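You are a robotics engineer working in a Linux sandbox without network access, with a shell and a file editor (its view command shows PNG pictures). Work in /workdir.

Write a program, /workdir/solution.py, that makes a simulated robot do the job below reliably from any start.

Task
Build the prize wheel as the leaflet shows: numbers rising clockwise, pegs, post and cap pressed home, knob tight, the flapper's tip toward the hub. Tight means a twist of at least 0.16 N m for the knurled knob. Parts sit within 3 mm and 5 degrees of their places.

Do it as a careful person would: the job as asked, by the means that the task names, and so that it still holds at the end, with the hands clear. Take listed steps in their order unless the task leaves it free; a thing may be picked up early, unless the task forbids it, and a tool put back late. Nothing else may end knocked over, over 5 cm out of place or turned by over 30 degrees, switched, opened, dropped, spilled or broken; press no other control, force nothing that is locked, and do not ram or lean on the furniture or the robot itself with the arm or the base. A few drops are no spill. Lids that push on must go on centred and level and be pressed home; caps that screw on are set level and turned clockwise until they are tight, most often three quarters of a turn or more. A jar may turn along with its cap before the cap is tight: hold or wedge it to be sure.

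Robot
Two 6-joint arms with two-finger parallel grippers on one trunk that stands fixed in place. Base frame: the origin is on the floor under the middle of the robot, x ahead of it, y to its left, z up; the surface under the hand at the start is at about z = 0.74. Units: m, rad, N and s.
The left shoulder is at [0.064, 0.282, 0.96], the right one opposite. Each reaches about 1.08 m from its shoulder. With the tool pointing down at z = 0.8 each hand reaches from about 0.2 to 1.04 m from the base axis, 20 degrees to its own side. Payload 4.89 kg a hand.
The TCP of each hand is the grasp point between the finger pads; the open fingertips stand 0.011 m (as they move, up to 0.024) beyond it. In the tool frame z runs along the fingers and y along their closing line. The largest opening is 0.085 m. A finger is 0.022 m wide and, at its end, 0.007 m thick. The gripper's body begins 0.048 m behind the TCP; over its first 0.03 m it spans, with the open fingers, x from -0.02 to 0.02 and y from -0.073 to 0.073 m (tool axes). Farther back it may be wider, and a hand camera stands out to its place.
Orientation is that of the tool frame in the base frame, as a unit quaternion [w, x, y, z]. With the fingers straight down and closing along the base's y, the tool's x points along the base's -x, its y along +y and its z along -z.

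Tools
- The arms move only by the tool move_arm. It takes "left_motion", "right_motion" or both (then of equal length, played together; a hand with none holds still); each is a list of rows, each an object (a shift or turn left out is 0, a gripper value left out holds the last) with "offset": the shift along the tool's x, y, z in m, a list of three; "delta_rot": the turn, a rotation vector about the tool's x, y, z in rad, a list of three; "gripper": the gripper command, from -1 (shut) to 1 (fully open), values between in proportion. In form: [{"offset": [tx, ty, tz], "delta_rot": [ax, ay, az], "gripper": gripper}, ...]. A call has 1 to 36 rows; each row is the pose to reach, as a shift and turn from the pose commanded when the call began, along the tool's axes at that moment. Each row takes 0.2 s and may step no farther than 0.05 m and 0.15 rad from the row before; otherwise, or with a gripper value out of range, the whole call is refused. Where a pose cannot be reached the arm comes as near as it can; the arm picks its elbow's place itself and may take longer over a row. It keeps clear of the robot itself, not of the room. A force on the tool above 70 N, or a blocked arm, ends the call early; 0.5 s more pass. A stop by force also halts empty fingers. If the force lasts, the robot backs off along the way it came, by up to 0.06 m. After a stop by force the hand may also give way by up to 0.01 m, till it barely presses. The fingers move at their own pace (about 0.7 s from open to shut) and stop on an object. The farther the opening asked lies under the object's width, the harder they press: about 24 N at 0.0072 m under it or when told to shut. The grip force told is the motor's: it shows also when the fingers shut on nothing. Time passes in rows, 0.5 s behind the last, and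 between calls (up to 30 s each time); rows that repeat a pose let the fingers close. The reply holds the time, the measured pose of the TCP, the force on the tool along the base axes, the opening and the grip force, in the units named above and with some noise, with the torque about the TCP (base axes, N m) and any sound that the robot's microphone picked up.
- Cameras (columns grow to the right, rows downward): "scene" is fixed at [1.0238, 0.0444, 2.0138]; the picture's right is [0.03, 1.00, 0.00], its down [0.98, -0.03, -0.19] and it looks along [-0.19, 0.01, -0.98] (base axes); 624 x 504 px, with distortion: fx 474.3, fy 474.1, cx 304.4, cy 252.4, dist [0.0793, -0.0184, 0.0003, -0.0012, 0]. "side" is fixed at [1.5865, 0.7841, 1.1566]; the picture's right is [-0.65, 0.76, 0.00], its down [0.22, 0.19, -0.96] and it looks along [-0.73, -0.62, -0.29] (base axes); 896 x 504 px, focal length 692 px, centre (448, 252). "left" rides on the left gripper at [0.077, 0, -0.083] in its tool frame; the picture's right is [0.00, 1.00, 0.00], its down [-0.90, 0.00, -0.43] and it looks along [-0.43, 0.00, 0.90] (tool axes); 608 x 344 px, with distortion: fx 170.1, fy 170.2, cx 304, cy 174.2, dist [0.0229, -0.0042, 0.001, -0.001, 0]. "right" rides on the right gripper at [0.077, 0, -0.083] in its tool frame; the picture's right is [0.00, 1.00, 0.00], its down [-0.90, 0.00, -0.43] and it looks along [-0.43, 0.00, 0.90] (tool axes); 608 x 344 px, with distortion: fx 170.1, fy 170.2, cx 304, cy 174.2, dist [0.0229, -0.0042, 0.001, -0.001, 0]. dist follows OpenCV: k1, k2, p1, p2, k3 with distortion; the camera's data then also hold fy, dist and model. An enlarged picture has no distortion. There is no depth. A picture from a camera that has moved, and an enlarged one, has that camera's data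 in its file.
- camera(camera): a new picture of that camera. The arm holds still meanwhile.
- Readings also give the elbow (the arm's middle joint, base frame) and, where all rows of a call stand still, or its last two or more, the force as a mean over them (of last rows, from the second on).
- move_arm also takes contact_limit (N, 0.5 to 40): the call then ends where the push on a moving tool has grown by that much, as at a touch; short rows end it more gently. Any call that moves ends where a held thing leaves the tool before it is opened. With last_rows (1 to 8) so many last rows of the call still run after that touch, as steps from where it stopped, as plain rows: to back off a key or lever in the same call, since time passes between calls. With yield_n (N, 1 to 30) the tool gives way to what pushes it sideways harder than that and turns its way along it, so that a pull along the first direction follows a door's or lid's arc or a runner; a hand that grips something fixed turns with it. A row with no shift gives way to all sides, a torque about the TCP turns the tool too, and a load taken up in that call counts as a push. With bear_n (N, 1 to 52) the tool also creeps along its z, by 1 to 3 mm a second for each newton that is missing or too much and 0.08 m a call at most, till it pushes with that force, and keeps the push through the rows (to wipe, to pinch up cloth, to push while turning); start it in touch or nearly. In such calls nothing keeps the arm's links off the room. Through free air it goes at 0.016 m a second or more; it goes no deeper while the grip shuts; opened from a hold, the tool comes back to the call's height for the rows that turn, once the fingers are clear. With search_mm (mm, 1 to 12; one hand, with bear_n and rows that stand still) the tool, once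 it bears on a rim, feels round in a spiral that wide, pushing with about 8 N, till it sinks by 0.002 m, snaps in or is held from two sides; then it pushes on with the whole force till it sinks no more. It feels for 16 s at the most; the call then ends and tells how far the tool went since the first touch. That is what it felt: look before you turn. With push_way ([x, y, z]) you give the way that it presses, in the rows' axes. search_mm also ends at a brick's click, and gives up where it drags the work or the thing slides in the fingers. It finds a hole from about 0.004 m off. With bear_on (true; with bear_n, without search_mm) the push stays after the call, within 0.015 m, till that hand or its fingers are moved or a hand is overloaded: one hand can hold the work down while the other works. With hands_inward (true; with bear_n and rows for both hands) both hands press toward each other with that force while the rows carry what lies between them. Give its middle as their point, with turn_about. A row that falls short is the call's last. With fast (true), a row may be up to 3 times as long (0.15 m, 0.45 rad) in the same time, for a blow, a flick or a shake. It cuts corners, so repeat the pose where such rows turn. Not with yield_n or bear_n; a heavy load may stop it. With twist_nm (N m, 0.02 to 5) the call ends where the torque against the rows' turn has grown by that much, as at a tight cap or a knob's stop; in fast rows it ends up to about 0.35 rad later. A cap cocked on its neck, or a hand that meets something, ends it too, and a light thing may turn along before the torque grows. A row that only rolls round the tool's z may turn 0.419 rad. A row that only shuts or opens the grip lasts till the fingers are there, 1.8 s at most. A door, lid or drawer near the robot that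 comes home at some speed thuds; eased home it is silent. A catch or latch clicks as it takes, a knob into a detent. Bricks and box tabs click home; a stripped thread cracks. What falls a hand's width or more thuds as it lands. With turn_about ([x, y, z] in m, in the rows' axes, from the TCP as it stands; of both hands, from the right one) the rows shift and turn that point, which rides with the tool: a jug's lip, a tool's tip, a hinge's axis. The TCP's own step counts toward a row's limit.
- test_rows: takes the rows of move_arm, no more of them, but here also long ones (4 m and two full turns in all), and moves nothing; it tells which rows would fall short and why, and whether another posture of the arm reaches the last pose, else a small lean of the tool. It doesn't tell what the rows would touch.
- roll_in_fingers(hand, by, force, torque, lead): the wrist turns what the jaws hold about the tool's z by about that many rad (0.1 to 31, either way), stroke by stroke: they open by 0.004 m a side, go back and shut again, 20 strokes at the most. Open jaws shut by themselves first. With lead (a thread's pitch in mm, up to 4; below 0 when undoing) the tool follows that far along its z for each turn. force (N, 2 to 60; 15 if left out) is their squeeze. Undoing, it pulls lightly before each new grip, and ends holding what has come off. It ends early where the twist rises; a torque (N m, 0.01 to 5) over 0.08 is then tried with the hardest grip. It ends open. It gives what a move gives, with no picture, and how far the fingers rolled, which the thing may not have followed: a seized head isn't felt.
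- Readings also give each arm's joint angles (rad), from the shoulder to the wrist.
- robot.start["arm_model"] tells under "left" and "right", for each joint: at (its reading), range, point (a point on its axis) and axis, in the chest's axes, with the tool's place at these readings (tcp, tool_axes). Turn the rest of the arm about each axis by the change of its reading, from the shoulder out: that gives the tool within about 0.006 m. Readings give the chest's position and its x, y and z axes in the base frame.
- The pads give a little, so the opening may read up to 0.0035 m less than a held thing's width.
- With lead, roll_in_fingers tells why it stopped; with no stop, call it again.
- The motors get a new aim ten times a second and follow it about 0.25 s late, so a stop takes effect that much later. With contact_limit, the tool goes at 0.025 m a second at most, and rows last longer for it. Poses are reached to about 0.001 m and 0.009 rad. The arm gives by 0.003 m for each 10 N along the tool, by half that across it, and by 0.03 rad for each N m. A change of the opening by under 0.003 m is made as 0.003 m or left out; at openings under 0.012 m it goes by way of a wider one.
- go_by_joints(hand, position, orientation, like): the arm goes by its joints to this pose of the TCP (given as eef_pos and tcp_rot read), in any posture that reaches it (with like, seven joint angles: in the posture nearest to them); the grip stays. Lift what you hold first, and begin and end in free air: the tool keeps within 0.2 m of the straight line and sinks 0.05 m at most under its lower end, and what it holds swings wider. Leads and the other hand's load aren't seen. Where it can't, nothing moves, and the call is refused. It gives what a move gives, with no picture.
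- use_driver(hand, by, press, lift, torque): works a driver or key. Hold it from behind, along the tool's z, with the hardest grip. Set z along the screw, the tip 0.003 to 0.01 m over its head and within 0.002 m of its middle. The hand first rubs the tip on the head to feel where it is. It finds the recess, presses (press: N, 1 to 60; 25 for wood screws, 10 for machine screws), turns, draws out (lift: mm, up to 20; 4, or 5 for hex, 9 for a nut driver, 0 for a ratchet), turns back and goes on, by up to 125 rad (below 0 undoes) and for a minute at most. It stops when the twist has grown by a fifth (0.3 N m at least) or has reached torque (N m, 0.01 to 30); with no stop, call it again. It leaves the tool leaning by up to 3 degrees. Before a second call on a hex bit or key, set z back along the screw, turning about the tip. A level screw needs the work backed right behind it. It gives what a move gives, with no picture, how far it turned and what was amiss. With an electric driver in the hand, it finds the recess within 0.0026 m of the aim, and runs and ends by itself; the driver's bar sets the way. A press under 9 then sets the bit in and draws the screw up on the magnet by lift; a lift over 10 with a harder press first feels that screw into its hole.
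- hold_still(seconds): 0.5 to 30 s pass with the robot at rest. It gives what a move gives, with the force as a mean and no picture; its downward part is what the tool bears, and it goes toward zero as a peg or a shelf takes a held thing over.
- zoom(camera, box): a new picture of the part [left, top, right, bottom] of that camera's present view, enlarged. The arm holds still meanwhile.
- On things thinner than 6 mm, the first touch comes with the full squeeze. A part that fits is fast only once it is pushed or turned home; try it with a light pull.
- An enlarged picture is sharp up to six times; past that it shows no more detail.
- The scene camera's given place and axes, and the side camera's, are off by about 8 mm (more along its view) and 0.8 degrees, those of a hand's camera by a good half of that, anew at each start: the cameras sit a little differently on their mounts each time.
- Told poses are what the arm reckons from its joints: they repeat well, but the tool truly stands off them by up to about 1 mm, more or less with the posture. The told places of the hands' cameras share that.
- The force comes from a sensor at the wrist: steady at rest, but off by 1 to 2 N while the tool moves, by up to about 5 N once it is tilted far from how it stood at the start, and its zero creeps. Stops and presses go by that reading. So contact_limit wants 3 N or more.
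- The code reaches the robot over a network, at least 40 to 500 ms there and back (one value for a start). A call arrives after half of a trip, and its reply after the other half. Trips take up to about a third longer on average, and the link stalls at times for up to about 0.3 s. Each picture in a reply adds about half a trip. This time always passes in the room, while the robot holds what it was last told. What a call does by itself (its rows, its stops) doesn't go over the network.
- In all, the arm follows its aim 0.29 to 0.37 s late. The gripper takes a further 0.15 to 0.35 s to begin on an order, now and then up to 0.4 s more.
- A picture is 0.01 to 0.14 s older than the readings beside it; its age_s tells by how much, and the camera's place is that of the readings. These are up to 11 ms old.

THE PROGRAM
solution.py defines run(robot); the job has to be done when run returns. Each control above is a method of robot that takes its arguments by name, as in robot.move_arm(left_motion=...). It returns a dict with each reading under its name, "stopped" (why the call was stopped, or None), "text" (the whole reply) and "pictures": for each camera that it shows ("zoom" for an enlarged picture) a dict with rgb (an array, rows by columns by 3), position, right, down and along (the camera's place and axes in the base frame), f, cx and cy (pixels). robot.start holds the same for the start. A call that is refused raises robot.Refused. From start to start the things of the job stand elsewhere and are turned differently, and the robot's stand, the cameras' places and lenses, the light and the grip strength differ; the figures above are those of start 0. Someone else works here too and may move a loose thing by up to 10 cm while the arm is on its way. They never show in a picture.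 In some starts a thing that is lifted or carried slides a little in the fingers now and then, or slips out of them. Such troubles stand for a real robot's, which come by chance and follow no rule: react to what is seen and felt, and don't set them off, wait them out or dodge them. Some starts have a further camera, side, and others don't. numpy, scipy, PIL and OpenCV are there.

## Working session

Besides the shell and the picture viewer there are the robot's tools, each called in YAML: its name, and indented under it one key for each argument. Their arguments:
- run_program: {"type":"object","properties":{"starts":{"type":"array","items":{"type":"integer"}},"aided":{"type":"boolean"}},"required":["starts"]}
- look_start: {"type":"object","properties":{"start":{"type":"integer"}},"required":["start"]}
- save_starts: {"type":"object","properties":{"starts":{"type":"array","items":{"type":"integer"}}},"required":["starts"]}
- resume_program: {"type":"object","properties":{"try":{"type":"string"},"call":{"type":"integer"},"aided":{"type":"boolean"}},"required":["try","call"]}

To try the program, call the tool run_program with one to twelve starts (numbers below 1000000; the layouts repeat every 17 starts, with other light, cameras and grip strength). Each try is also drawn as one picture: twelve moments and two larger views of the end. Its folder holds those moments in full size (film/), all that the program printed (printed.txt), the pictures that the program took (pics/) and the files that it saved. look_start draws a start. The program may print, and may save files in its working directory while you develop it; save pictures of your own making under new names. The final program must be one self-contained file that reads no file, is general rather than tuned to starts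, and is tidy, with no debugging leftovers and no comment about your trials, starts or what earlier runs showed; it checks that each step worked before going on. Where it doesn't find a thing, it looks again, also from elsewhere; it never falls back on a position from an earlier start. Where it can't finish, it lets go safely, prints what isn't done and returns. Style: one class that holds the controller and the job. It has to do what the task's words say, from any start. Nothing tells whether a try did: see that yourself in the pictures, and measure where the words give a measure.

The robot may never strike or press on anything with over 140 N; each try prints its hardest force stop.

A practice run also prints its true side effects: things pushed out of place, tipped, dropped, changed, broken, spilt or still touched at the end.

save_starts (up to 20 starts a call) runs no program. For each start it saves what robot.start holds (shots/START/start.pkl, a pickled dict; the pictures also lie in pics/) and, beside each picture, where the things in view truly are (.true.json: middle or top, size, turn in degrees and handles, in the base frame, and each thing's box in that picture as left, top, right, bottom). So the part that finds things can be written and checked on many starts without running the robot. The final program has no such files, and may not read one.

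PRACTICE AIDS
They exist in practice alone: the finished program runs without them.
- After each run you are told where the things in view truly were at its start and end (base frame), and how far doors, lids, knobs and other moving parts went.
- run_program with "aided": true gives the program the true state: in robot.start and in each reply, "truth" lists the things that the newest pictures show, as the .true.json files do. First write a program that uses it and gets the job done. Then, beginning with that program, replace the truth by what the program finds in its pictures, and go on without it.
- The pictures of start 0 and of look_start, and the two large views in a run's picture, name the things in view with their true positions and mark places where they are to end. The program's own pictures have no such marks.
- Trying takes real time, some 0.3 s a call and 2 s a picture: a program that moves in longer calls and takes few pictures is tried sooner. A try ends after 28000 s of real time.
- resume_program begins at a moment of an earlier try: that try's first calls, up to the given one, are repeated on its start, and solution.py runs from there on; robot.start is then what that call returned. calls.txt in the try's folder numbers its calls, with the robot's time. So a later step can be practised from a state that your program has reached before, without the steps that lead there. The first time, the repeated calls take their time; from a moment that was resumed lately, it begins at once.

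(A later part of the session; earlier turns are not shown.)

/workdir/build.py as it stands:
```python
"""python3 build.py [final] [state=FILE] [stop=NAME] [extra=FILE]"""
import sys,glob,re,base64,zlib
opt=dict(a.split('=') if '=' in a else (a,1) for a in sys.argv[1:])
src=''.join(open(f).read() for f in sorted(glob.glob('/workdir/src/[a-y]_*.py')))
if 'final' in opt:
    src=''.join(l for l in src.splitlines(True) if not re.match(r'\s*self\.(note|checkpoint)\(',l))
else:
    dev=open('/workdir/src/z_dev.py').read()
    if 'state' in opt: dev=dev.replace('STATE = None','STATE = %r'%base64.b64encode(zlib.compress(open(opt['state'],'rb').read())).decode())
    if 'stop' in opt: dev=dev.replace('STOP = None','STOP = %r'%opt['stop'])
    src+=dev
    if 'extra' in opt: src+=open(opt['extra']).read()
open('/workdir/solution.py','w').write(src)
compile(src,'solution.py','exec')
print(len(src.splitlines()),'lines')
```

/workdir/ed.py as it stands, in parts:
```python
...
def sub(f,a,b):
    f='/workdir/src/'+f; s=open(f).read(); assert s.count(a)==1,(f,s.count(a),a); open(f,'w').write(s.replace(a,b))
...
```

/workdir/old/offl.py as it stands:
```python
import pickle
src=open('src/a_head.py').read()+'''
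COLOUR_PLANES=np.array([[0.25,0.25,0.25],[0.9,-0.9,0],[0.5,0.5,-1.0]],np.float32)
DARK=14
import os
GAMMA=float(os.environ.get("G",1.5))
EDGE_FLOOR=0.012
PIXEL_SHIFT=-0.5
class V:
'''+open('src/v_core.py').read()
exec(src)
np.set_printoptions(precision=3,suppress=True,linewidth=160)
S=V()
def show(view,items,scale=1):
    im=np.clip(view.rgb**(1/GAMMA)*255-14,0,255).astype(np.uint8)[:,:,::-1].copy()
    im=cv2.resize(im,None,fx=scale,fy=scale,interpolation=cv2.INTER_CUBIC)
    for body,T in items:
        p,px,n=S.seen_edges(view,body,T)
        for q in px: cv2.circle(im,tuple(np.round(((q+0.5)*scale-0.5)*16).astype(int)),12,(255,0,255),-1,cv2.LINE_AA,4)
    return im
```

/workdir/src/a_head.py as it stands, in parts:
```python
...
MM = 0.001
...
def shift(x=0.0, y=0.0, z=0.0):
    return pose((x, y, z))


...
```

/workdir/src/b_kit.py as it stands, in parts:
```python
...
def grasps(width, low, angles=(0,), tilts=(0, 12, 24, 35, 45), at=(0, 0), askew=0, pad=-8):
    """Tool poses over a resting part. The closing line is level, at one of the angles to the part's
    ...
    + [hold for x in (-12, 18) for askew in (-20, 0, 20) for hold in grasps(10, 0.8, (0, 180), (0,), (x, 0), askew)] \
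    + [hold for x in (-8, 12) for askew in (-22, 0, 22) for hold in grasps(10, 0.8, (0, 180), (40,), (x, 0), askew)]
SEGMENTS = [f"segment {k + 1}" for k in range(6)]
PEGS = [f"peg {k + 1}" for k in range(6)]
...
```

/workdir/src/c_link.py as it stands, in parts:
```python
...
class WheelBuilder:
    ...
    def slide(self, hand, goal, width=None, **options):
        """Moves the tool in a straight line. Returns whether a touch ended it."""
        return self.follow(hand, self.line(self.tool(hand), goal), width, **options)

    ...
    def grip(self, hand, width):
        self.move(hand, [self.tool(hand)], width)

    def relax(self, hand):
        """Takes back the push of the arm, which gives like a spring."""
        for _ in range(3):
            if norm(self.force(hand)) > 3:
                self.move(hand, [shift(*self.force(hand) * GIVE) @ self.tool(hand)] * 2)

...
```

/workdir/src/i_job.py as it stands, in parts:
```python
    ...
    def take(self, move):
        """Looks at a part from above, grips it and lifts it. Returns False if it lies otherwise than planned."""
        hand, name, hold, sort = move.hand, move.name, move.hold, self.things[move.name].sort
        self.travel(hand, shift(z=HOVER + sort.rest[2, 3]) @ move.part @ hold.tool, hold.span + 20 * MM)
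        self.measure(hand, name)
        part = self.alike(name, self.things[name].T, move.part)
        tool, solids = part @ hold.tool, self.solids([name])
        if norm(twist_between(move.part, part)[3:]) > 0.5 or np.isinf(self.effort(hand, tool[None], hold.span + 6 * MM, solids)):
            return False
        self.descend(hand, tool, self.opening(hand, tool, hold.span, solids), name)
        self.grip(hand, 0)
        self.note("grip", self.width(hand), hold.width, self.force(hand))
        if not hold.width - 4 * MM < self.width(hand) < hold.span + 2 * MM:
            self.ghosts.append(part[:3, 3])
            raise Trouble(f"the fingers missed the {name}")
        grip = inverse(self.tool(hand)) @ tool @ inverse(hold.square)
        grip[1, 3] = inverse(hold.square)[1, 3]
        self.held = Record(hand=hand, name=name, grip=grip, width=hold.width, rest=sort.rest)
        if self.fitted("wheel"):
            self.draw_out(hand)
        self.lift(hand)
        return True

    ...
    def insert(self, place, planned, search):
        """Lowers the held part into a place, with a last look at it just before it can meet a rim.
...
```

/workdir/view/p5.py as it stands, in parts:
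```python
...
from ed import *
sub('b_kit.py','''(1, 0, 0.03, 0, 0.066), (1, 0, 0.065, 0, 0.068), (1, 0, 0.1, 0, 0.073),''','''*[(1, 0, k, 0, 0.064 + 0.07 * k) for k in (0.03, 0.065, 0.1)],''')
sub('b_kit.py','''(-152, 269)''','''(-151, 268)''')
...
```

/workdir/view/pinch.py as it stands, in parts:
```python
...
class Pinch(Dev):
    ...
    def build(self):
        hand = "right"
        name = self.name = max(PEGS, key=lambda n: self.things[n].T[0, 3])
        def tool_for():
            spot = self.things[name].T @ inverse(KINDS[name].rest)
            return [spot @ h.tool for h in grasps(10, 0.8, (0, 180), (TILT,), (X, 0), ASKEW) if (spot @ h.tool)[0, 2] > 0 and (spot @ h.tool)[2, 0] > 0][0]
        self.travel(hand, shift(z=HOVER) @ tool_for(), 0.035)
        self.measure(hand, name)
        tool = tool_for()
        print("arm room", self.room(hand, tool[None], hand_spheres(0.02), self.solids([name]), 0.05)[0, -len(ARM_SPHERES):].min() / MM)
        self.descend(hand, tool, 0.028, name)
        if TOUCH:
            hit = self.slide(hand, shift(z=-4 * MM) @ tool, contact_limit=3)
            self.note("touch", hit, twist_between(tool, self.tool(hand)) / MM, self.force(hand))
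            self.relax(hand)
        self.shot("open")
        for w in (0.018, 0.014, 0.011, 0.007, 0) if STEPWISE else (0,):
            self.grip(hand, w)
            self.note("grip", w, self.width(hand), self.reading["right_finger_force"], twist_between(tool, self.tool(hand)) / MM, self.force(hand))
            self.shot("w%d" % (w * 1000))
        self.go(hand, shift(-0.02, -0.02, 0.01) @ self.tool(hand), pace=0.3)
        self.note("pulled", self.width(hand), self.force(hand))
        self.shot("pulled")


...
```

```bash
cd /workdir && cat src/h_eye.py
```

```text
    # ------------------------------------------------------------ looking

    def snap(self, camera, box=None):
        reply = self.call("zoom", camera=camera, box=[float(b) for b in box]) if box else self.call("camera", camera=camera)
        view = self.view_of(reply["pictures"]["zoom" if box else camera])
        view.pose = view.told @ self.trim[camera]
        for hand in HANDS:
            view.arms += placed(fingers(self.width(hand)) if hand == camera else HAND, self.tool(hand))
        return view

    def look(self, camera, centre, radius):
        """An enlarged view of what lies within a radius of a point."""
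        lens = self.lens[camera]
        lens.pose = (self.tool(camera) @ self.mount[camera] if camera in HANDS else lens.told) @ self.trim[camera]
        around = self.project(lens, centre + radius * bevels(1))
        share = np.clip((np.ptp(around, axis=0) / lens.size).max(), 1 / 6, 1)
        corner = np.clip((around.min(0) + around.max(0) - share * lens.size) / 2, 0, (1 - share) * lens.size)
        return self.snap(camera, [*corner, *(corner + share * lens.size)])

    def overview(self, camera):
        """A camera's whole view and enlarged parts of it."""
        size = self.lens[camera].size
        return [self.snap(camera)] + [self.snap(camera, [*corner * size, *(corner + 0.4) * size])
                                      for corner in grid((0, 0.3, 0.6), (0, 0.3, 0.6))]

    def adjust(self, camera, views, found, spread):
        """Trims a camera so that all its views show the base at one pose. found: where each shows it now."""
        start, trim, amounts = self.things["base"].T, self.trim[camera], np.zeros(12)
        for reach in (30, 6, 4, 3, 2, 2):
            T, fits = nudged(start, (amounts * spread)[:6]), []
            for view, guess in zip(views, found or [T] * len(views)):
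                rows, miss, weight = self.edge_rows(view, BASE, guess, 3 if found else reach)
                axes, lever = view.pose[:3, :3], guess[:3, 3] - view.pose[:3, 3]
                by_camera = -np.c_[rows[:, :3] @ axes, (rows[:, 3:] + np.cross(lever, rows[:, :3])) @ axes]
                fits.append((np.c_[rows, by_camera] * spread, miss + rows @ twist_between(T, guess), weight * 0.3))
            rows, miss, weight = map(np.concatenate, zip(*fits))
            amounts += self.robust_step(rows, miss, weight, amounts, reach)
            self.trim[camera], found = trim @ nudged(np.eye(4), (amounts * spread)[6:]), None
            for view in views:
                view.pose = view.told @ self.trim[camera]
        self.set_thing("base", nudged(start, (amounts * spread)[:6]))
        support = np.mean((weight > 0) & (np.abs(miss) < 1.5)) if len(miss) else 0
        self.note("adjust", camera, support, twist_between(np.eye(4), self.trim[camera]) / MM, self.things["base"].T[:3, 3])
        if support < 0.4:
            raise Trouble(f"the {camera} camera doesn't show the base clearly")

    def vantages(self, hand, centre, distance, room):
        """Roomy poses of the tool from which its camera sees a point, the easiest first."""
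        tools = np.array([shift(*centre) @ turn(z=yaw) @ DOWN @ turn(x=side) @ turn(y=tilt) @ shift(-0.03, 0, -distance)
                          for yaw, side, tilt in grid(np.arange(0, 360, 20), (-15, 0, 15), (-25, -12, 0, 15)) * DEG])
        joints = self.joints_for(hand, tools)
        free = self.room(hand, tools, hand_spheres(OPEN), self.solids(), 2 * room).min(1) > room
        cost = np.abs(joints[:, 5]) + np.abs(joints[:, 3:5] - (0, np.pi / 2)).sum(1)
        able = np.flatnonzero(free & self.in_range(joints) & (joints[:, 2] > 0.4) & (np.abs(joints[:, 5]) < 2))
        return tools[able[cost[able].argsort()]]

    def calibrate(self, hand):
        """Finds how the hand's camera truly sits, from unlike views of the base."""
        tools = self.vantages(hand, self.things["base"].T[:3, 3] + 20 * MM * UP, 0.16, 40 * MM)
        if not len(tools):
            raise Trouble(f"the {hand} hand can't look at the base")
        chosen = [0]
        for _ in range(3):
            chosen.append(np.min([norm(rotvec(inverse(tools[k]) @ tools) * (2, 2, 1)) for k in chosen], 0).argmax())
        views, found = [], []
        for k in sorted(chosen, key=lambda k: self.joints_for(hand, tools[k])[5]):
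            self.travel(hand, tools[k], OPEN)
            T = self.things["base"].T
            view = self.look(hand, carry(T, np.array([25, 0, 20]) * MM), 0.13)
            view.screens = self.solids(["base"])
            T = self.match(view, BASE, T, 15 * MM if views else 45 * MM, 0.1, 12)[0]
            T, support = self.refine([view], BASE, T, np.diag([8 * MM] * 3 + [0.02] * 3), (8, 6, 4, 3, 2))
            self.note("calibrate", hand, support, T[:3, 3])
            if support > 0.4:
                views.append(view)
                found.append(T)
                self.set_thing("base", shift(*T[:2, 3], TABLE) @ turn(z=heading(T)))
        if len(views) < 3:
            raise Trouble(f"the {hand} camera doesn't find the base")
        self.adjust(hand, views, found, np.array([0.02, 0.02, 0, 0, 0, 0.1] + [5 * MM] * 3 + [0.01] * 3))

    def get_bearings(self):
        """Charts the table and brings all cameras into agreement about the base."""
        self.trim = dict.fromkeys(self.lens, np.eye(4))
        self.park()
        self.chart_things(self.overview("scene"), list(KINDS))
        for hand in HANDS:
            if "base" not in self.things:
                self.chart_things(self.overview(hand), self.missing(KINDS))
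        if "base" not in self.things:
            raise Trouble("the base isn't to be seen")
        seen = self.things["base"].T
        for hand in HANDS:
            self.calibrate(hand)
        self.park()
        close = self.look("scene", carry(seen, np.array([25, 0, 20]) * MM), 0.13)
        close.screens = self.solids(["base"])
        seen = self.match(close, BASE, seen, 25 * MM, 0.1, 12)[0]
        seen = self.refine([close], BASE, seen, np.diag([0.01, 0.01, 0.03, 0, 0, 0.05]), (8, 6, 4, 3, 2))[0]
        self.adjust("scene", [close], [seen], np.array([0] * 6 + [8 * MM, 8 * MM, 25 * MM] + [0.015] * 3))
        self.table = self.chart_things(self.overview("scene"), [name for name in KINDS if name != "base"]).limits
        self.seek()

    def missing(self, names):
        return [name for name in names if name not in self.things]

    def survey(self):
        """Finds the work and all loose parts anew."""
        self.park()
        self.find_work()
        if "leaflet" in self.things:
            self.locate(self.look("scene", self.middle("leaflet"), 0.3), "leaflet", 15 * MM)
        views = self.overview("scene")
        self.chart_things(views, [name for name in ("rack", *SEATS) if not self.fitted(name)], self.ghosts)
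        self.seek()
        if all(name not in self.things or self.fitted(name) for name in self.due()):
            self.chart_things(views, self.missing(self.due())[:1], self.ghosts, lenience=0.45)

    def find_work(self):
        """Follows the base, with all that is on it, if it has been pushed away."""
        top = "wheel" if self.fitted("wheel") else "base"
        T = self.things[top].T
        view = self.look("scene", T[:3, 3], 0.24)
        view.screens = self.solids([top])
        found, support = self.match(view, KINDS[top].body, T, 0.11, steps=25)
        self.note("work", top, support, found)
        if support > 0.5 and norm((found - T)[:2, 3]) > 5 * MM:
            self.set_thing("base", shift(*(found - T)[:2, 3]) @ self.things["base"].T)
            view.screens = self.solids(["base"])
            self.set_thing("base", self.match(view, BASE, self.things["base"].T, 3 * MM, np.pi)[0])

    def look_down(self, centre, distance):
        """Brings the handier hand's camera over a point. Returns the hand, or None if none gets there."""
        for hand in sorted(HANDS, key=lambda hand: norm(self.tool(hand)[:3, 3] - centre)):
            tools = self.vantages(hand, centre, distance, 25 * MM)
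            if len(tools):
                self.travel(hand, tools[self.chance.integers(min(len(tools), 1 + 8 * self.doubt))], OPEN)
                return hand
        return None

    def seek(self):
        """Looks for missing things with the hand cameras: from afar, from around the base, and in their seats."""
        base = self.things["base"].T
        for spot in (*HANDS, *carry(base, np.c_[polar(0.2, np.arange(4) * 90 * DEG), np.zeros(4)])):
            if self.missing(KINDS):
                self.note("seek", self.missing(KINDS), spot)
                hand = spot if isinstance(spot, str) else self.look_down(spot, 0.2)
                if hand:
                    self.chart_things(self.overview(hand), self.missing(KINDS))
        for name in self.missing(self.due()):
            host, seats = self.seats(name)
            for seat in seats[::len(ROUND) if len(seats) >= len(ROUND) else 1]:
                hand = name not in self.things and self.look_down((self.things[host].T @ seat)[:3, 3], 0.12)
                if hand:
                    self.measure_seat(hand, name)
                    self.set_thing(name, self.things[host].T @ seat, seat)
                    if not self.sighted(hand, name, 0.65):
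                        self.forget(name)

    def locate(self, view, name, slide):
        """Measures a thing that stands near its recorded pose. Returns whether the view shows it there."""
        thing, body = self.things[name], KINDS[name].body
        view.screens = self.solids([name])
        guesses = [(thing.sort, thing.T)]
        if thing.seat is None and (name in PEGS or len(self.sorts(name)) > 1):
            spot = thing.T @ inverse(thing.sort.rest)
            spot[2, 3] = TABLE
            guesses += [(sort, spot @ spin @ sort.rest) for sort in self.sorts(name) if sort is not KINDS["post"]
                        for spin in spins(4 if name in PEGS else sort.turns)]
        T, support = self.best_fit(view, body, [
            self.match(view, body, guess, slide, 0 if sort.turns == 1 or name == "rack" else 2.5 / sort.turns)
            for sort, guess in guesses])
        if name == "wheel":
            T = self.wheel_turn(view, T)
        elif name in FALLEN and self.sort_at(name, T).lying:
            T, support = self.best_fit(view, body, [self.match(view, body, guess, 5 * MM, 0.1, 10, tries=4)
                                                    for guess in self.either_way(self.sort_at(name, T), T)])
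        self.note("locate", name, support, T, view)
        if support > 0.55:
            self.move_thing(name, T)
        return support > 0.55

    def wheel_turn(self, view, T):
        """The wheel's pose, turned so that ribs, segments and holes lie as the view shows them."""
        riders = [name for name in SEGMENTS + PEGS if self.fitted(name)]
        view.screens = self.solids(["wheel", *riders])
        face = joined(RIBS, MOUTHS, *[moved(KINDS[name].body, self.things[name].seat) for name in riders])
        spin = np.diag([0.5 * MM, 0.5 * MM, 0, 0, 0, 0.02])
        for _ in range(2):
            T = self.sweep(view, face, T, grid(*[[0]] * 5, span(30 * DEG, 0.5 * DEG)), 1.5)[0]
            T = T @ turn(z=self.sectors_off(view, T) * 60 * DEG)
        T = self.refine([view], face, T, spin, (4, 3, 2))[0]
        return self.refine([view], shape([WHEEL.edges, MOUTHS.edges], WHEEL.cones, WHEEL.solids + face.solids), T, spin, (4, 3, 2))[0]

    def sectors_off(self, view, T):
        """By how many sectors the wheel is turned against T, as the segments' colours tell."""
        if not self.fitted(SEGMENTS[0]):
            return 0
        first = self.things[SEGMENTS[0]].seat @ shift(z=11 * MM)
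        spots = np.array([carry(T @ spin @ first, grid((-18, 0, 18), (-18, 18), [0]) * MM) for spin in spins(6)])
        pixels = self.project(view, spots)
        shown = (pixels > 0).all(-1) & (pixels < view.size).all(-1)
        shown &= ~hidden(view.arms + view.screens, spots.reshape(-1, 3), view.pose[:3, 3]).reshape(shown.shape)
        if shown.any(1).sum() < 3:
            return 0
        hues = (np.log(self.sample(view.rgb, pixels)) @ TONE_PLANES.T)[shown][:, 1:] / GAMMA
        colours = np.array([COLOURS[KINDS[name if self.fitted(name) else "wheel"].colour][0][1:] for name in SEGMENTS])
        misses = [hues - colours[(k - np.nonzero(shown)[0]) % 6] for k in range(6)]
        return int(np.argmin([norm(miss - np.median(miss, 0)).mean() + 0.04 * (k > 0) for k, miss in enumerate(misses)]))

    def middle(self, name):
        return carry(self.things[name].T, KINDS[name].corners.mean(0))

    def measure(self, hand, name):
        """Measures a loose part and the things next to it."""
        sort, centre = self.things[name].sort, self.middle(name)
        view = self.look(hand, centre, sort.radius + 25 * MM)
        if not self.locate(view, name, 14 * MM):
            self.ghosts.append(self.things[name].T[:3, 3])
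            raise Trouble(f"the {name} isn't where it was")
        for other, thing in list(self.things.items()):
            near = gaps(thing.solids, centre[None], np.array([sort.radius]), 1.0)[0] < 25 * MM
            if near and other != name and thing.seat is None and other not in ("base", "leaflet", "post"):
                self.locate(view, other, 7 * MM)

    def measure_work(self, hand):
        """Measures where the base stands and how the wheel is turned on it."""
        base, top = self.things["base"].T, "wheel" if self.fitted("wheel") else "base"
        if not self.locate(self.look(hand, carry(base, np.array([20, 0, 30]) * MM), 0.125), top, 8 * MM):
            raise Trouble(f"the {top} isn't where it was")
        T = self.things[top].T
        off = (T - base)[:2, 3]
        if top == "wheel" and norm(off) > WHEEL_PLAY:
            self.set_thing("base", shift(*off - WHEEL_PLAY * unit(off)) @ base)
            self.move_thing("wheel", T)

    def measure_seat(self, hand, name):
        """Measures the place that a part goes to. The held wheel hides its own."""
        if name != "wheel":
            self.measure_work(hand)
        if name in MAST:
            base, arm, riders = self.things["base"].T, shift(SOCKET * MM), MAST[:MAST.index(name)]
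            body = joined(BASE, *[moved(KINDS[rider].body, inverse(base) @ self.things[rider].T) for rider in riders])
            view = self.look(hand, carry(base @ arm, (40 if riders else 15) * MM * UP), 40 * MM)
            view.screens = self.solids(["base", *riders])
            T, support = self.match(view, body, base, 4 * MM, 0.1)
            self.note("socket", "base", support, T, view, (T @ arm - base @ arm)[:3, 3] / MM)
            if support > 0.55:
                socket = (T @ arm)[:3, 3]
                self.set_thing("base", shift(*socket) @ turn(z=np.arctan2(*(socket - base[:3, 3])[1::-1])) @ inverse(arm))

    def fit_load(self, view, tool):
        """The held part's pose. It may have slid or swung between the pads since it was last seen."""
        body, T = KINDS[self.held.name].body, tool @ self.held.grip
        axes, pivot = tool[:3, :3].T, carry(tool, np.array([0, 0, fingertip(self.held.width) - 5 * MM]))
        moves = np.block([[axes, 0 * axes], [np.cross(axes, T[:3, 3] - pivot), axes]])
        blur = max(0.6 * MM * view.f / norm(pivot - view.pose[:3, 3]), 1.5)
        if self.held.name == "flapper":  # it is held by its round boss
            T = self.sweep(view, body, T, np.outer(span(0.4, 0.02), np.r_[0, 0, 0, T[:3, 2]]), 2 * blur)[0]
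        fits = [(doubt, *self.refine([view], body, guess, moves * freedom)) for doubt, twists, freedom in SLIPS
                for guess in self.sweep(view, body, T, twists @ moves, blur)]
        vague = min(20 * MM / KINDS[self.held.name].radius, 1)  # a small part shows less of how it leans
        return max(fits, key=lambda fit: fit[2] - vague * fit[0] - 15 * norm((fit[1] - T)[:3, 3]))[1:]

    def measure_load(self):
        """Measures how the held part sits in the fingers."""
        hand, name = self.held.hand, self.held.name
        tool = self.tool(hand)
        view = self.look(hand, self.middle(name), 0.7 * KINDS[name].radius + 14 * MM)
        T, support = self.fit_load(view, tool)
        self.note("load", name, support, T, view, twist_between(self.held.grip, inverse(tool) @ T) / MM)
        if support < 0.6:
            raise Trouble(f"the {name} doesn't sit in the fingers as it should")
        self.held.grip = inverse(tool) @ T
        self.set_thing(name, T)

    def sighted(self, hand, name, least):
        """Looks whether a part lies at its seat. A segment that lies awry there counts as loose again."""
        sort, T = KINDS[name], self.things[name].T
        view = self.look(hand, self.middle(name), sort.radius + 14 * MM)
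        view.screens = self.solids([name])
        if name == "flapper":
            found, support = self.match(view, sort.body, T, 2 * MM, np.pi, 2)
        elif FITTINGS[name].home is None:
            found, support = self.match(view, sort.body, T, 6 * MM, 0.1 * (name in SEGMENTS))
        else:
            aside = span(2 * MM, 1 * MM)
            shifts = grid(aside, aside, np.arange(0, FITTINGS[name].entry, 0.5 * MM), [0], [0], [0])
            freedom = np.diag([1 * MM] * 3 + [0.03, 0.03, 0])
            found, support = self.best_fit(view, sort.body, [self.refine([view], sort.body, guess, freedom, (8, 6, 4, 3, 2))
                                                             for guess in self.sweep(view, sort.body, T, shifts, 3.0)])
        off = twist_between(T, found)
        self.note("inspect", name, support, found, view, twist_between(np.eye(4), inverse(T) @ found) / MM)
        if support > least and name == "flapper":
            self.move_thing(name, T @ turn(z=off[5]))
        elif support > least and name in SEGMENTS and (norm(off[:2]) > 2 * MM or abs(off[5]) > 2.5 * DEG):
            self.set_thing(name, found)
        return support > least

    def review(self, names):
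        """Takes a clear look at fitted parts. Those that aren't there count as missing."""
        hand = self.look_down(np.mean([self.middle(name) for name in names], 0), 0.12)
        if hand:
            self.measure_work(hand)
        for name in names:
            if not hand or not self.sighted(hand, name, 0.5):
                self.forget(name)

    def inspect(self, hand, name):
        """Makes sure that a part that was let go is at its seat."""
        self.measure_work(hand)
        if name != "wheel" and not self.sighted(hand, name, 0.6):
            self.review([name])
        if name not in self.things:
            raise Trouble(f"the {name} isn't in its seat")
```

```bash
cd /workdir && cat view/i0.py 2>/dev/null | head -40; PYTHONPATH=view python3 view/l1.py 1
```

```text
import sys,re; sys.path.insert(0,'/workdir')
from offl import *
def load_set(f):
    keep,things,table,truth=pickle.load(open(f,'rb'))
    S=V(); S.table=table
    for n,(t,seat) in things.items(): S.set_thing(n,t,seat)
    views={k:[Record(**{**v,'rgb':v['rgb'].astype(np.float32)}) for v in vs] for k,vs in keep.items()}
    return S,views,truthTraceback (most recent call last):
  File "/workdir/view/l1.py", line 1, in <module>
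    from i0 import *
  File "/workdir/view/i0.py", line 2, in <module>
    from offl import *
  File "/workdir/offl.py", line 2, in <module>
    from mont import mont
  File "/workdir/mont.py", line 1, in <module>
    import cv2, sys, numpy as np
ModuleNotFoundError: No module named 'cv2'
```

View /workdir/runs/036_start111/film.png

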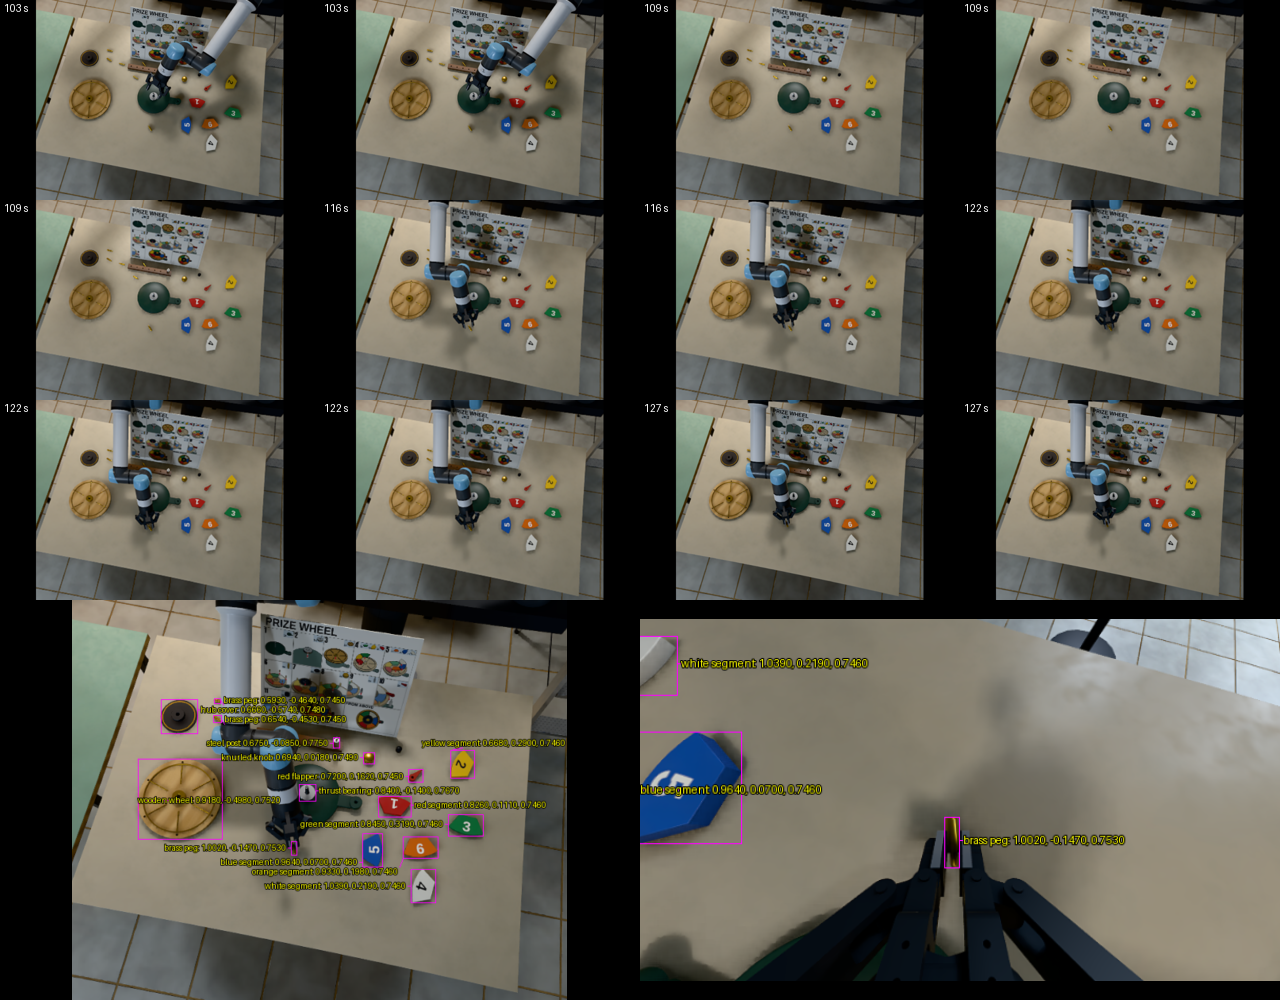

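```bash
cd /workdir && python3 view/l1.py 1; cat ed.py
```

```text
runs/033_start111/state0058.pkl
peg 2 [ 1.007 -0.142  0.745] 45.347262395983165
base [ 0.839 -0.14   0.74 ] 90.34091961176256
leaflet [ 0.611 -0.12   0.74 ] -0.35169259169087347
rack [ 0.674 -0.196  0.74 ] 89.6797771966853
knob [0.695 0.018 0.74 ] 0.0
cap [0.651 0.102 0.74 ] 0.0
post [ 0.674 -0.085  0.755] 89.6797771966853
right rows tilt; cols askew; cell: hand-body/arm room mm
             -60       -45       -30       -22       -15        -8         0         8        15        22
  30     39/-60    39/-35    39/-27x   39/-27    39/-30    39/-36    39/-46    39/-61    39/-73x   39/-85x
  35     37/-44    37/-22    37/-15x   37/-15    37/-17    37/-22    37/-31    37/-45    37/-62    37/-80x
  40     34/-37    34/-17    34/-10x   34/-10    34/-12    34/-17    34/-26    34/-39    34/-55    34/-72 
  45     29/-38    29/-17x   29/-11x   29/-11    31/-13    31/-18    31/-27    31/-39    31/-53    31/-71 
  50     19/-44    13/-23x   18/-16x   19/-16    21/-18    22/-24    22/-33    27/-44    27/-57    27/-74 
  55      9/-55    -1/-32x    7/-25x    9/-26    10/-28    12/-34    12/-43    21/-54    23/-66    23/-77 
  60     -2/-66   -16/-45x   -4/-39x   -2/-39    -1/-41     1/-47     4/-57    13/-69    13/-76    13/-81 
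  65    -13/-73   -30/-62x  -14/-60x  -13/-59x  -12/-58    -9/-63    -5/-72     3/-80     3/-84     3/-89 
  70    -24/-83   -37/-85x  -26/-85x  -24/-85x  -23/-84   -20/-82   -11/-83    -9/-91    -9/-96    -9/-90 
  75   -31/-109x -33/-110x -31/-110x -31/-110x -31/-109x -31/-108  -20/-106  -20/-102   -20/-96   -20/-90x
left rows tilt; cols askew; cell: hand-body/arm room mm
             -60       -45       -30       -22       -15        -8         0         8        15        22
  30     39/-28x   39/-20x   39/-13x   39/-13x   39/-13x   39/-12x   39/-11x   39/-10x   39/ -9x   39/ -8x
  35     37/-30x   37/-20x   37/-15x   37/-15x   37/-15x   37/-12x   37/ -9x   37/ -7x   37/ -5x   37/ -5x
  40     34/-31x   34/-21x   34/-17x   34/-17x   34/-13x   34/-10x   34/ -7x   34/ -4x   34/ -2x   34/ -1x
  45     29/-32x   29/-21x   29/-19x   29/-16x   31/-12x   31/ -8x   31/-10x   31/-11x   31/-10x   31/ -8x
  50     19/-33x   13/-21x   18/-20x   19/-15x   21/-18x   22/-20x   22/-19x   27/-20x   27/-19x   27/-16x
  55      9/-34x   -1/-29x    7/-36x    9/-25x   10/-31x   12/-33x   12/-30x   21/-26x   23/-26x   23/-24x
  60     -2/-35x  -16/-39x   -4/-41x   -2/-33x   -1/-40x    1/-45x    4/-42x   13/-34x   13/-31x   13/-30x
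  65    -13/-53x  -30/-45x  -14/-39x  -13/-45x  -12/-43x   -9/-49x   -5/-53x    3/-44x    3/-35x    3/-34x
  70    -24/-76x  -37/-68x  -26/-56x  -24/-55x  -23/-51x  -20/-52x  -11/-57x   -9/-53x   -9/-41x   -9/-37x
  75    -31/-98x  -33/-90x  -31/-78x  -31/-70x  -31/-64x  -31/-62x  -20/-58x  -20/-62x  -20/-46x  -20/-40x
import re
def sub(f,a,b):
    f='/workdir/src/'+f; s=open(f).read(); assert s.count(a)==1,(f,s.count(a),a); open(f,'w').write(s.replace(a,b))
def swap(f,name,new):
    f='/workdir/src/'+f; s=open(f).read()
    m=re.search(r'    def %s\(.*?(?=\n    def |\n    @static|\n    # ---|\n\ndef |\Z)'%name,s,re.S); assert m,name
    open(f,'w').write(s[:m.start()]+new.lstrip('\n')+('\n' if m.end()==len(s) else '')+s[m.end():])
```

```bash
cd /workdir && sed -i 's/^X, ASKEW, TILT, TOUCH, STEPWISE = .*/X, ASKEW, TILT, TOUCH, STEPWISE = -16, -22, 40, True, False/' view/pinch.py && sed -i 's/self.go(hand, shift(-0.02, -0.02, 0.01) @ self.tool(hand), pace=0.3)/self.go(hand, shift(-0.02, -0.02, 0.05) @ self.tool(hand), pace=0.5)/' view/pinch.py && python3 build.py state=runs/033_start111/state0058.pkl extra=view/pinch.py
```

```text
1929 lines
```

resume_program:
  try: "033_start111"
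  call: 58

```text
start 111: the program ran to its end; ended at 127 s after 12 calls; force stops 0; side effects: wheel peg is still touched; picture: runs/037_start111/film.png
truly, at the start (base frame, m): thrust bearing middle [0.991, -0.019, 0.745], turned -81.0 degrees; wooden wheel middle [0.918, -0.498, 0.752], turned -18.0 degrees; red segment middle [0.826, 0.111, 0.746], turned -89.0 degrees; yellow segment middle [0.668, 0.29, 0.746], turned -16.0 degrees; green segment middle [0.845, 0.319, 0.746], turned 87.0 degrees; white segment middle [1.039, 0.219, 0.746], turned -9.0 degrees; blue segment middle [0.964, 0.07, 0.746], turned -172.0 degrees; orange segment middle [0.933, 0.198, 0.746], turned 106.0 degrees; hub cover middle [0.666, -0.574, 0.748], turned 56.0 degrees; red flapper middle [0.72, 0.162, 0.745], turned -40.0 degrees; brass peg middle [0.738, -0.269, 0.745], turned -112.0 degrees; brass peg middle [0.654, -0.453, 0.745], turned -113.0 degrees; brass peg middle [0.667, -0.371, 0.745], turned 85.0 degrees; brass peg middle [0.593, -0.464, 0.745], turned -94.0 degrees; brass peg middle [1.02, -0.126, 0.745], turned 44.0 degrees; brass peg middle [0.645, -0.238, 0.745], turned 133.0 degrees
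truly, at the end (base frame, m): thrust bearing middle [0.84, -0.14, 0.767], turned -67.0 degrees; wooden wheel middle [0.918, -0.498, 0.752], turned -18.0 degrees; red segment middle [0.826, 0.111, 0.746], turned -89.0 degrees; yellow segment middle [0.668, 0.29, 0.746], turned -16.0 degrees; green segment middle [0.845, 0.319, 0.746], turned 87.0 degrees; white segment middle [1.039, 0.219, 0.746], turned -9.0 degrees; blue segment middle [0.964, 0.07, 0.746], turned -172.0 degrees; orange segment middle [0.933, 0.198, 0.746], turned 106.0 degrees; hub cover middle [0.666, -0.574, 0.748], turned 56.0 degrees; red flapper middle [0.72, 0.162, 0.745], turned -40.0 degrees; brass peg middle [0.738, -0.269, 0.745], turned -112.0 degrees; brass peg middle [0.654, -0.453, 0.745], turned -113.0 degrees; brass peg middle [0.593, -0.464, 0.745], turned -94.0 degrees; brass peg middle [1.004, -0.149, 0.794], turned 109.0 degrees; knurled knob middle [0.694, 0.018, 0.749], turned -104.0 degrees; steel post middle [0.675, -0.085, 0.775], turned 90.0 degrees
[62 116s] locate peg 2 0.9651 (1005.7 -139.4 4.8 h43.4 t90.0) v006
arm room 9.558069091123958
[64 121s] at grasp [-0.16  0.37  0.17  3.8   3.22  2.54] [ 0.   0.2 -0.2]
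   stop: stopped in row 2 (right hand): the force on the tool changed by as much as was asked; the commanded pose now l
[65 122s] touch True [-0.46  0.87 -1.63 -2.09 -8.85 -4.45] [ 0.4 -0.1  0.8]
[67 124s] grip 0 0.0059 28.3 [-0.56  0.77 -1.13 -3.94 -9.2  -5.12] [-0.5  0.1  1. ]
[69 127s] pulled 0.0059 [0. 0. 0.]
real 14 s, 70 calls
```

```bash
cd /workdir && cat > /tmp/e1.py <<'EOF'
import sys; sys.path.insert(0,'/workdir')
from ed import *
sub('b_kit.py','''    + [hold for x in (-8, 12) for askew in (-22, 0, 22) for hold in grasps(10, 0.8, (0, 180), (40,), (x, 0), askew)]
''','''    + [hold for width, x in ((6, -16), (10, -8), (10, 12)) for askew in (-22, 0, 22)
       for hold in grasps(width, 0.8, (0, 180), (40,), (x, 0), askew)]
''')
sub('i_job.py','''solids), name)
        self.grip(hand, 0)
''','''solids), name)
        if hold.rough:  # the pads' corners have to be right down on the table
            self.slide(hand, shift(z=-4 * MM) @ tool, contact_limit=3)
            self.relax(hand)
        self.grip(hand, 0)
''')
EOF
python3 /tmp/e1.py && cat t_plan.py && (time python3 t_plan.py 9) 2>&1 | tail -40; python3 build.py stop=wheel
```

```text
from offl import *
for s in map(int,sys.argv[1:]) if len(sys.argv)>1 else range(17):
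    S=V()
    G=pickle.load(open(f'survey/layout{s}.pkl','rb'))
    for n,T in G.items(): S.set_thing(n,T)
    b=G['base'][:2,3]; S.table=np.array([[b[0]-0.42,b[1]-0.58],[b[0]+0.4,b[1]+0.6]])
    out=[];t0=time.time()
    def show(m):
        n=m.name
        if hasattr(m,'step'): return n[:3]+n[-1]+':%sDRAG(%.2f,%.2f)/%.1f'%(m.hand[0].upper(),*m.step[:2,3],m.cost)
        return n[:3]+n[-1]+':%s%+d%s/%.1f'%(m.hand[0].upper(),round(m.hold.tilt/DEG),'~'*m.hold.rough,m.cost)+('>(%.2f,%.2f)'%tuple(m.place[:2,3]) if hasattr(m,'place') else 'T%d'%round(m.turn/DEG) if m.turn else '')
    for names in STEPS:
        for k in range(30):
            loose=[n for n in names if not S.fitted(n)]
            if not loose: break
            try: m=S.choose(loose)
            except Trouble:
                n=loose[0]; out.append('NONE-%s(%.2f,%.2f)'%(n,*S.things[n].T[:2,3])); S.set_thing(n,S.things[SEATS[n][0]].T@S.seats(n)[1][0],S.seats(n)[1][0]); continue
            n=m.name
            if m.cost>1.5: out.append(('EARLY ' if n not in names else '')+show(m))
            if hasattr(m,'step'): S.set_thing(n,m.step@S.things[n].T); continue
            if hasattr(m,'place'): S.set_thing(n,m.place); continue
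            host=SEATS[n][0]
            if m.turn: S.move_thing(host,S.things[host].T@turn(z=m.turn))
            seat=m.seat if n!='post' else SEATS[n][1][0]
            S.set_thing(n,S.things[host].T@seat,seat)
    print(s,'%.0fs'%(time.time()-t0),' '.join(out),flush=True)
9 5s EARLY peg3:R-40~/4.3>(0.72,-0.47) seg4:L-35/1.9T-120 seg5:L-24/1.6T-30 peg5:R+35/1.8T-30 peg1:R+0/2.8>(0.56,-0.46) peg4:R+15~/4.8>(0.52,0.23)

real	0m5.602s
user	0m10.246s
sys	0m0.142s
1895 lines
```

```bash
cd /workdir && python3 t_plan.py > view/plan_stem.txt; diff <(sed 's/ [0-9]*s / /' view/plan_after.txt) <(sed 's/ [0-9]*s / /' view/plan_stem.txt); cat view/plan_stem.txt | cut -c1-260
```

```text
8c8
< 7 EARLY peg3:L-40~/3.9>(0.65,0.19) EARLY peg6:R+0/2.5>(0.63,0.14) seg2:LDRAG(-0.14,-0.02)/6.1 seg6:LDRAG(-0.14,0.03)/6.3 peg5:L+35/1.5T60
---
> 7 EARLY peg3:L-40~/3.7>(0.65,0.19) EARLY peg6:R+0/2.5>(0.63,0.14) seg2:LDRAG(-0.14,-0.02)/6.1 seg6:LDRAG(-0.14,0.03)/6.3 peg5:L+35/1.5T60
10c10
< 9 EARLY peg3:R-40~/11.5>(0.72,-0.47) seg4:L-35/1.9T-120 seg5:L-24/1.6T-30 peg5:R+35/1.8T-30 peg1:R+0/2.8>(0.56,-0.46) peg4:R+15~/4.8>(0.52,0.23)
---
> 9 EARLY peg3:R-40~/4.3>(0.72,-0.47) seg4:L-35/1.9T-120 seg5:L-24/1.6T-30 peg5:R+35/1.8T-30 peg1:R+0/2.8>(0.56,-0.46) peg4:R+15~/4.8>(0.52,0.23)
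0 5s EARLY peg2:L+0/2.5>(0.64,0.27) EARLY peg3:R+0/2.5>(0.56,0.17) peg5:R+0/2.8>(0.54,0.26) peg1:L+0/3.8>(0.62,0.46)
1 8s peg1:R+0/2.6>(0.59,0.23) peg4:L+0/2.7>(0.40,-0.05) peg5:L+0/2.7>(0.31,-0.10) peg6:R+0/2.8>(0.29,0.12)
2 8s EARLY peg4:R+0/2.5>(0.61,-0.55) peg6:R+25/1.9 peg2:L+0/2.6>(0.61,0.30) peg5:R+0/2.7>(0.61,0.15) peg3:L+0/3.8>(0.61,0.15) peg1:R+20/2.7>(0.59,-0.59)
3 4s peg2:L-15~/3.9>(0.57,0.36) peg3:L+15~/4.2>(0.53,0.22)
4 7s EARLY peg5:L+35/2.8>(0.61,0.24) peg4:R+0/2.8>(0.55,-0.46) peg3:R+0/3.7>(0.61,0.09) peg2:R+35/3.0>(0.60,-0.58)
5 6s EARLY peg2:R-15/2.6>(0.66,-0.26) EARLY peg4:R+0/2.5>(0.58,-0.28) EARLY peg6:L-20/2.6>(0.62,-0.21) peg1:R+0/2.9>(0.56,0.24) peg5:R-15/3.8>(0.60,0.29)
6 4s seg5:L-12/1.5T60 seg6:LDRAG(-0.14,-0.02)/6.1 peg4:L+25/3.0T-30 peg1:R+20/2.9>(0.59,-0.62)
7 3s EARLY peg3:L-40~/3.7>(0.65,0.19) EARLY peg6:R+0/2.5>(0.63,0.14) seg2:LDRAG(-0.14,-0.02)/6.1 seg6:LDRAG(-0.14,0.03)/6.3 peg5:L+35/1.5T60
8 3s seg6:L-24/1.7T90 peg1:L+25/2.5T-60 peg5:R-45/3.5>(0.66,-0.46)
9 5s EARLY peg3:R-40~/4.3>(0.72,-0.47) seg4:L-35/1.9T-120 seg5:L-24/1.6T-30 peg5:R+35/1.8T-30 peg1:R+0/2.8>(0.56,-0.46) peg4:R+15~/4.8>(0.52,0.23)
10 7s peg6:L+25/1.7 peg5:L+0/2.7>(0.63,0.42) peg1:R+0/2.8>(0.67,-0.36) peg2:L-40/3.1>(0.68,0.22) peg4:R+15~/4.8>(0.63,0.19)
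11 6s EARLY knob:R-38~/5.6>(0.68,-0.64) EARLY flar:LDRAG(-0.03,0.03)/5.4 seg3:LDRAG(-0.09,0.10)/6.1 seg5:L-12/1.6T150 peg3:R+0/2.8>(0.50,-0.59) peg4:R+0/3.8>(0.64,0.21) peg2:R-20/2.9>(0.56,-0.64)
12 4s EARLY peg1:R-15/2.6>(0.55,0.11) EARLY peg6:R+0/2.5>(0.52,0.16) peg4:R+25/2.7T60 peg2:L+0/2.7>(0.66,0.41)
13 3s EARLY peg5:R+0/2.5>(0.56,0.09) EARLY peg6:R+0/2.5>(0.54,0.15) peg1:L+35/1.6T60
14 4s EARLY peg5:R-35/2.8>(0.67,-0.32) seg6:L-24/1.7T-30 peg2:R+20/2.8>(0.61,0.17) peg1:R+25/3.2T-120
15 4s seg3:L-45/1.9 seg5:LDRAG(-0.13,0.04)/6.2 seg6:LDRAG(-0.14,-0.03)/6.8 peg3:R+35/1.9T60 peg5:L+0/2.6>(0.60,0.27)
16 5s EARLY seg6:R-12/2.8>(0.70,-0.64) EARLY peg2:L+0/2.5>(0.66,0.28) EARLY peg6:R+0/2.5>(0.62,0.03) peg5:R+25/1.9T60 peg1:R+0/2.7>(0.56,0.09)
```

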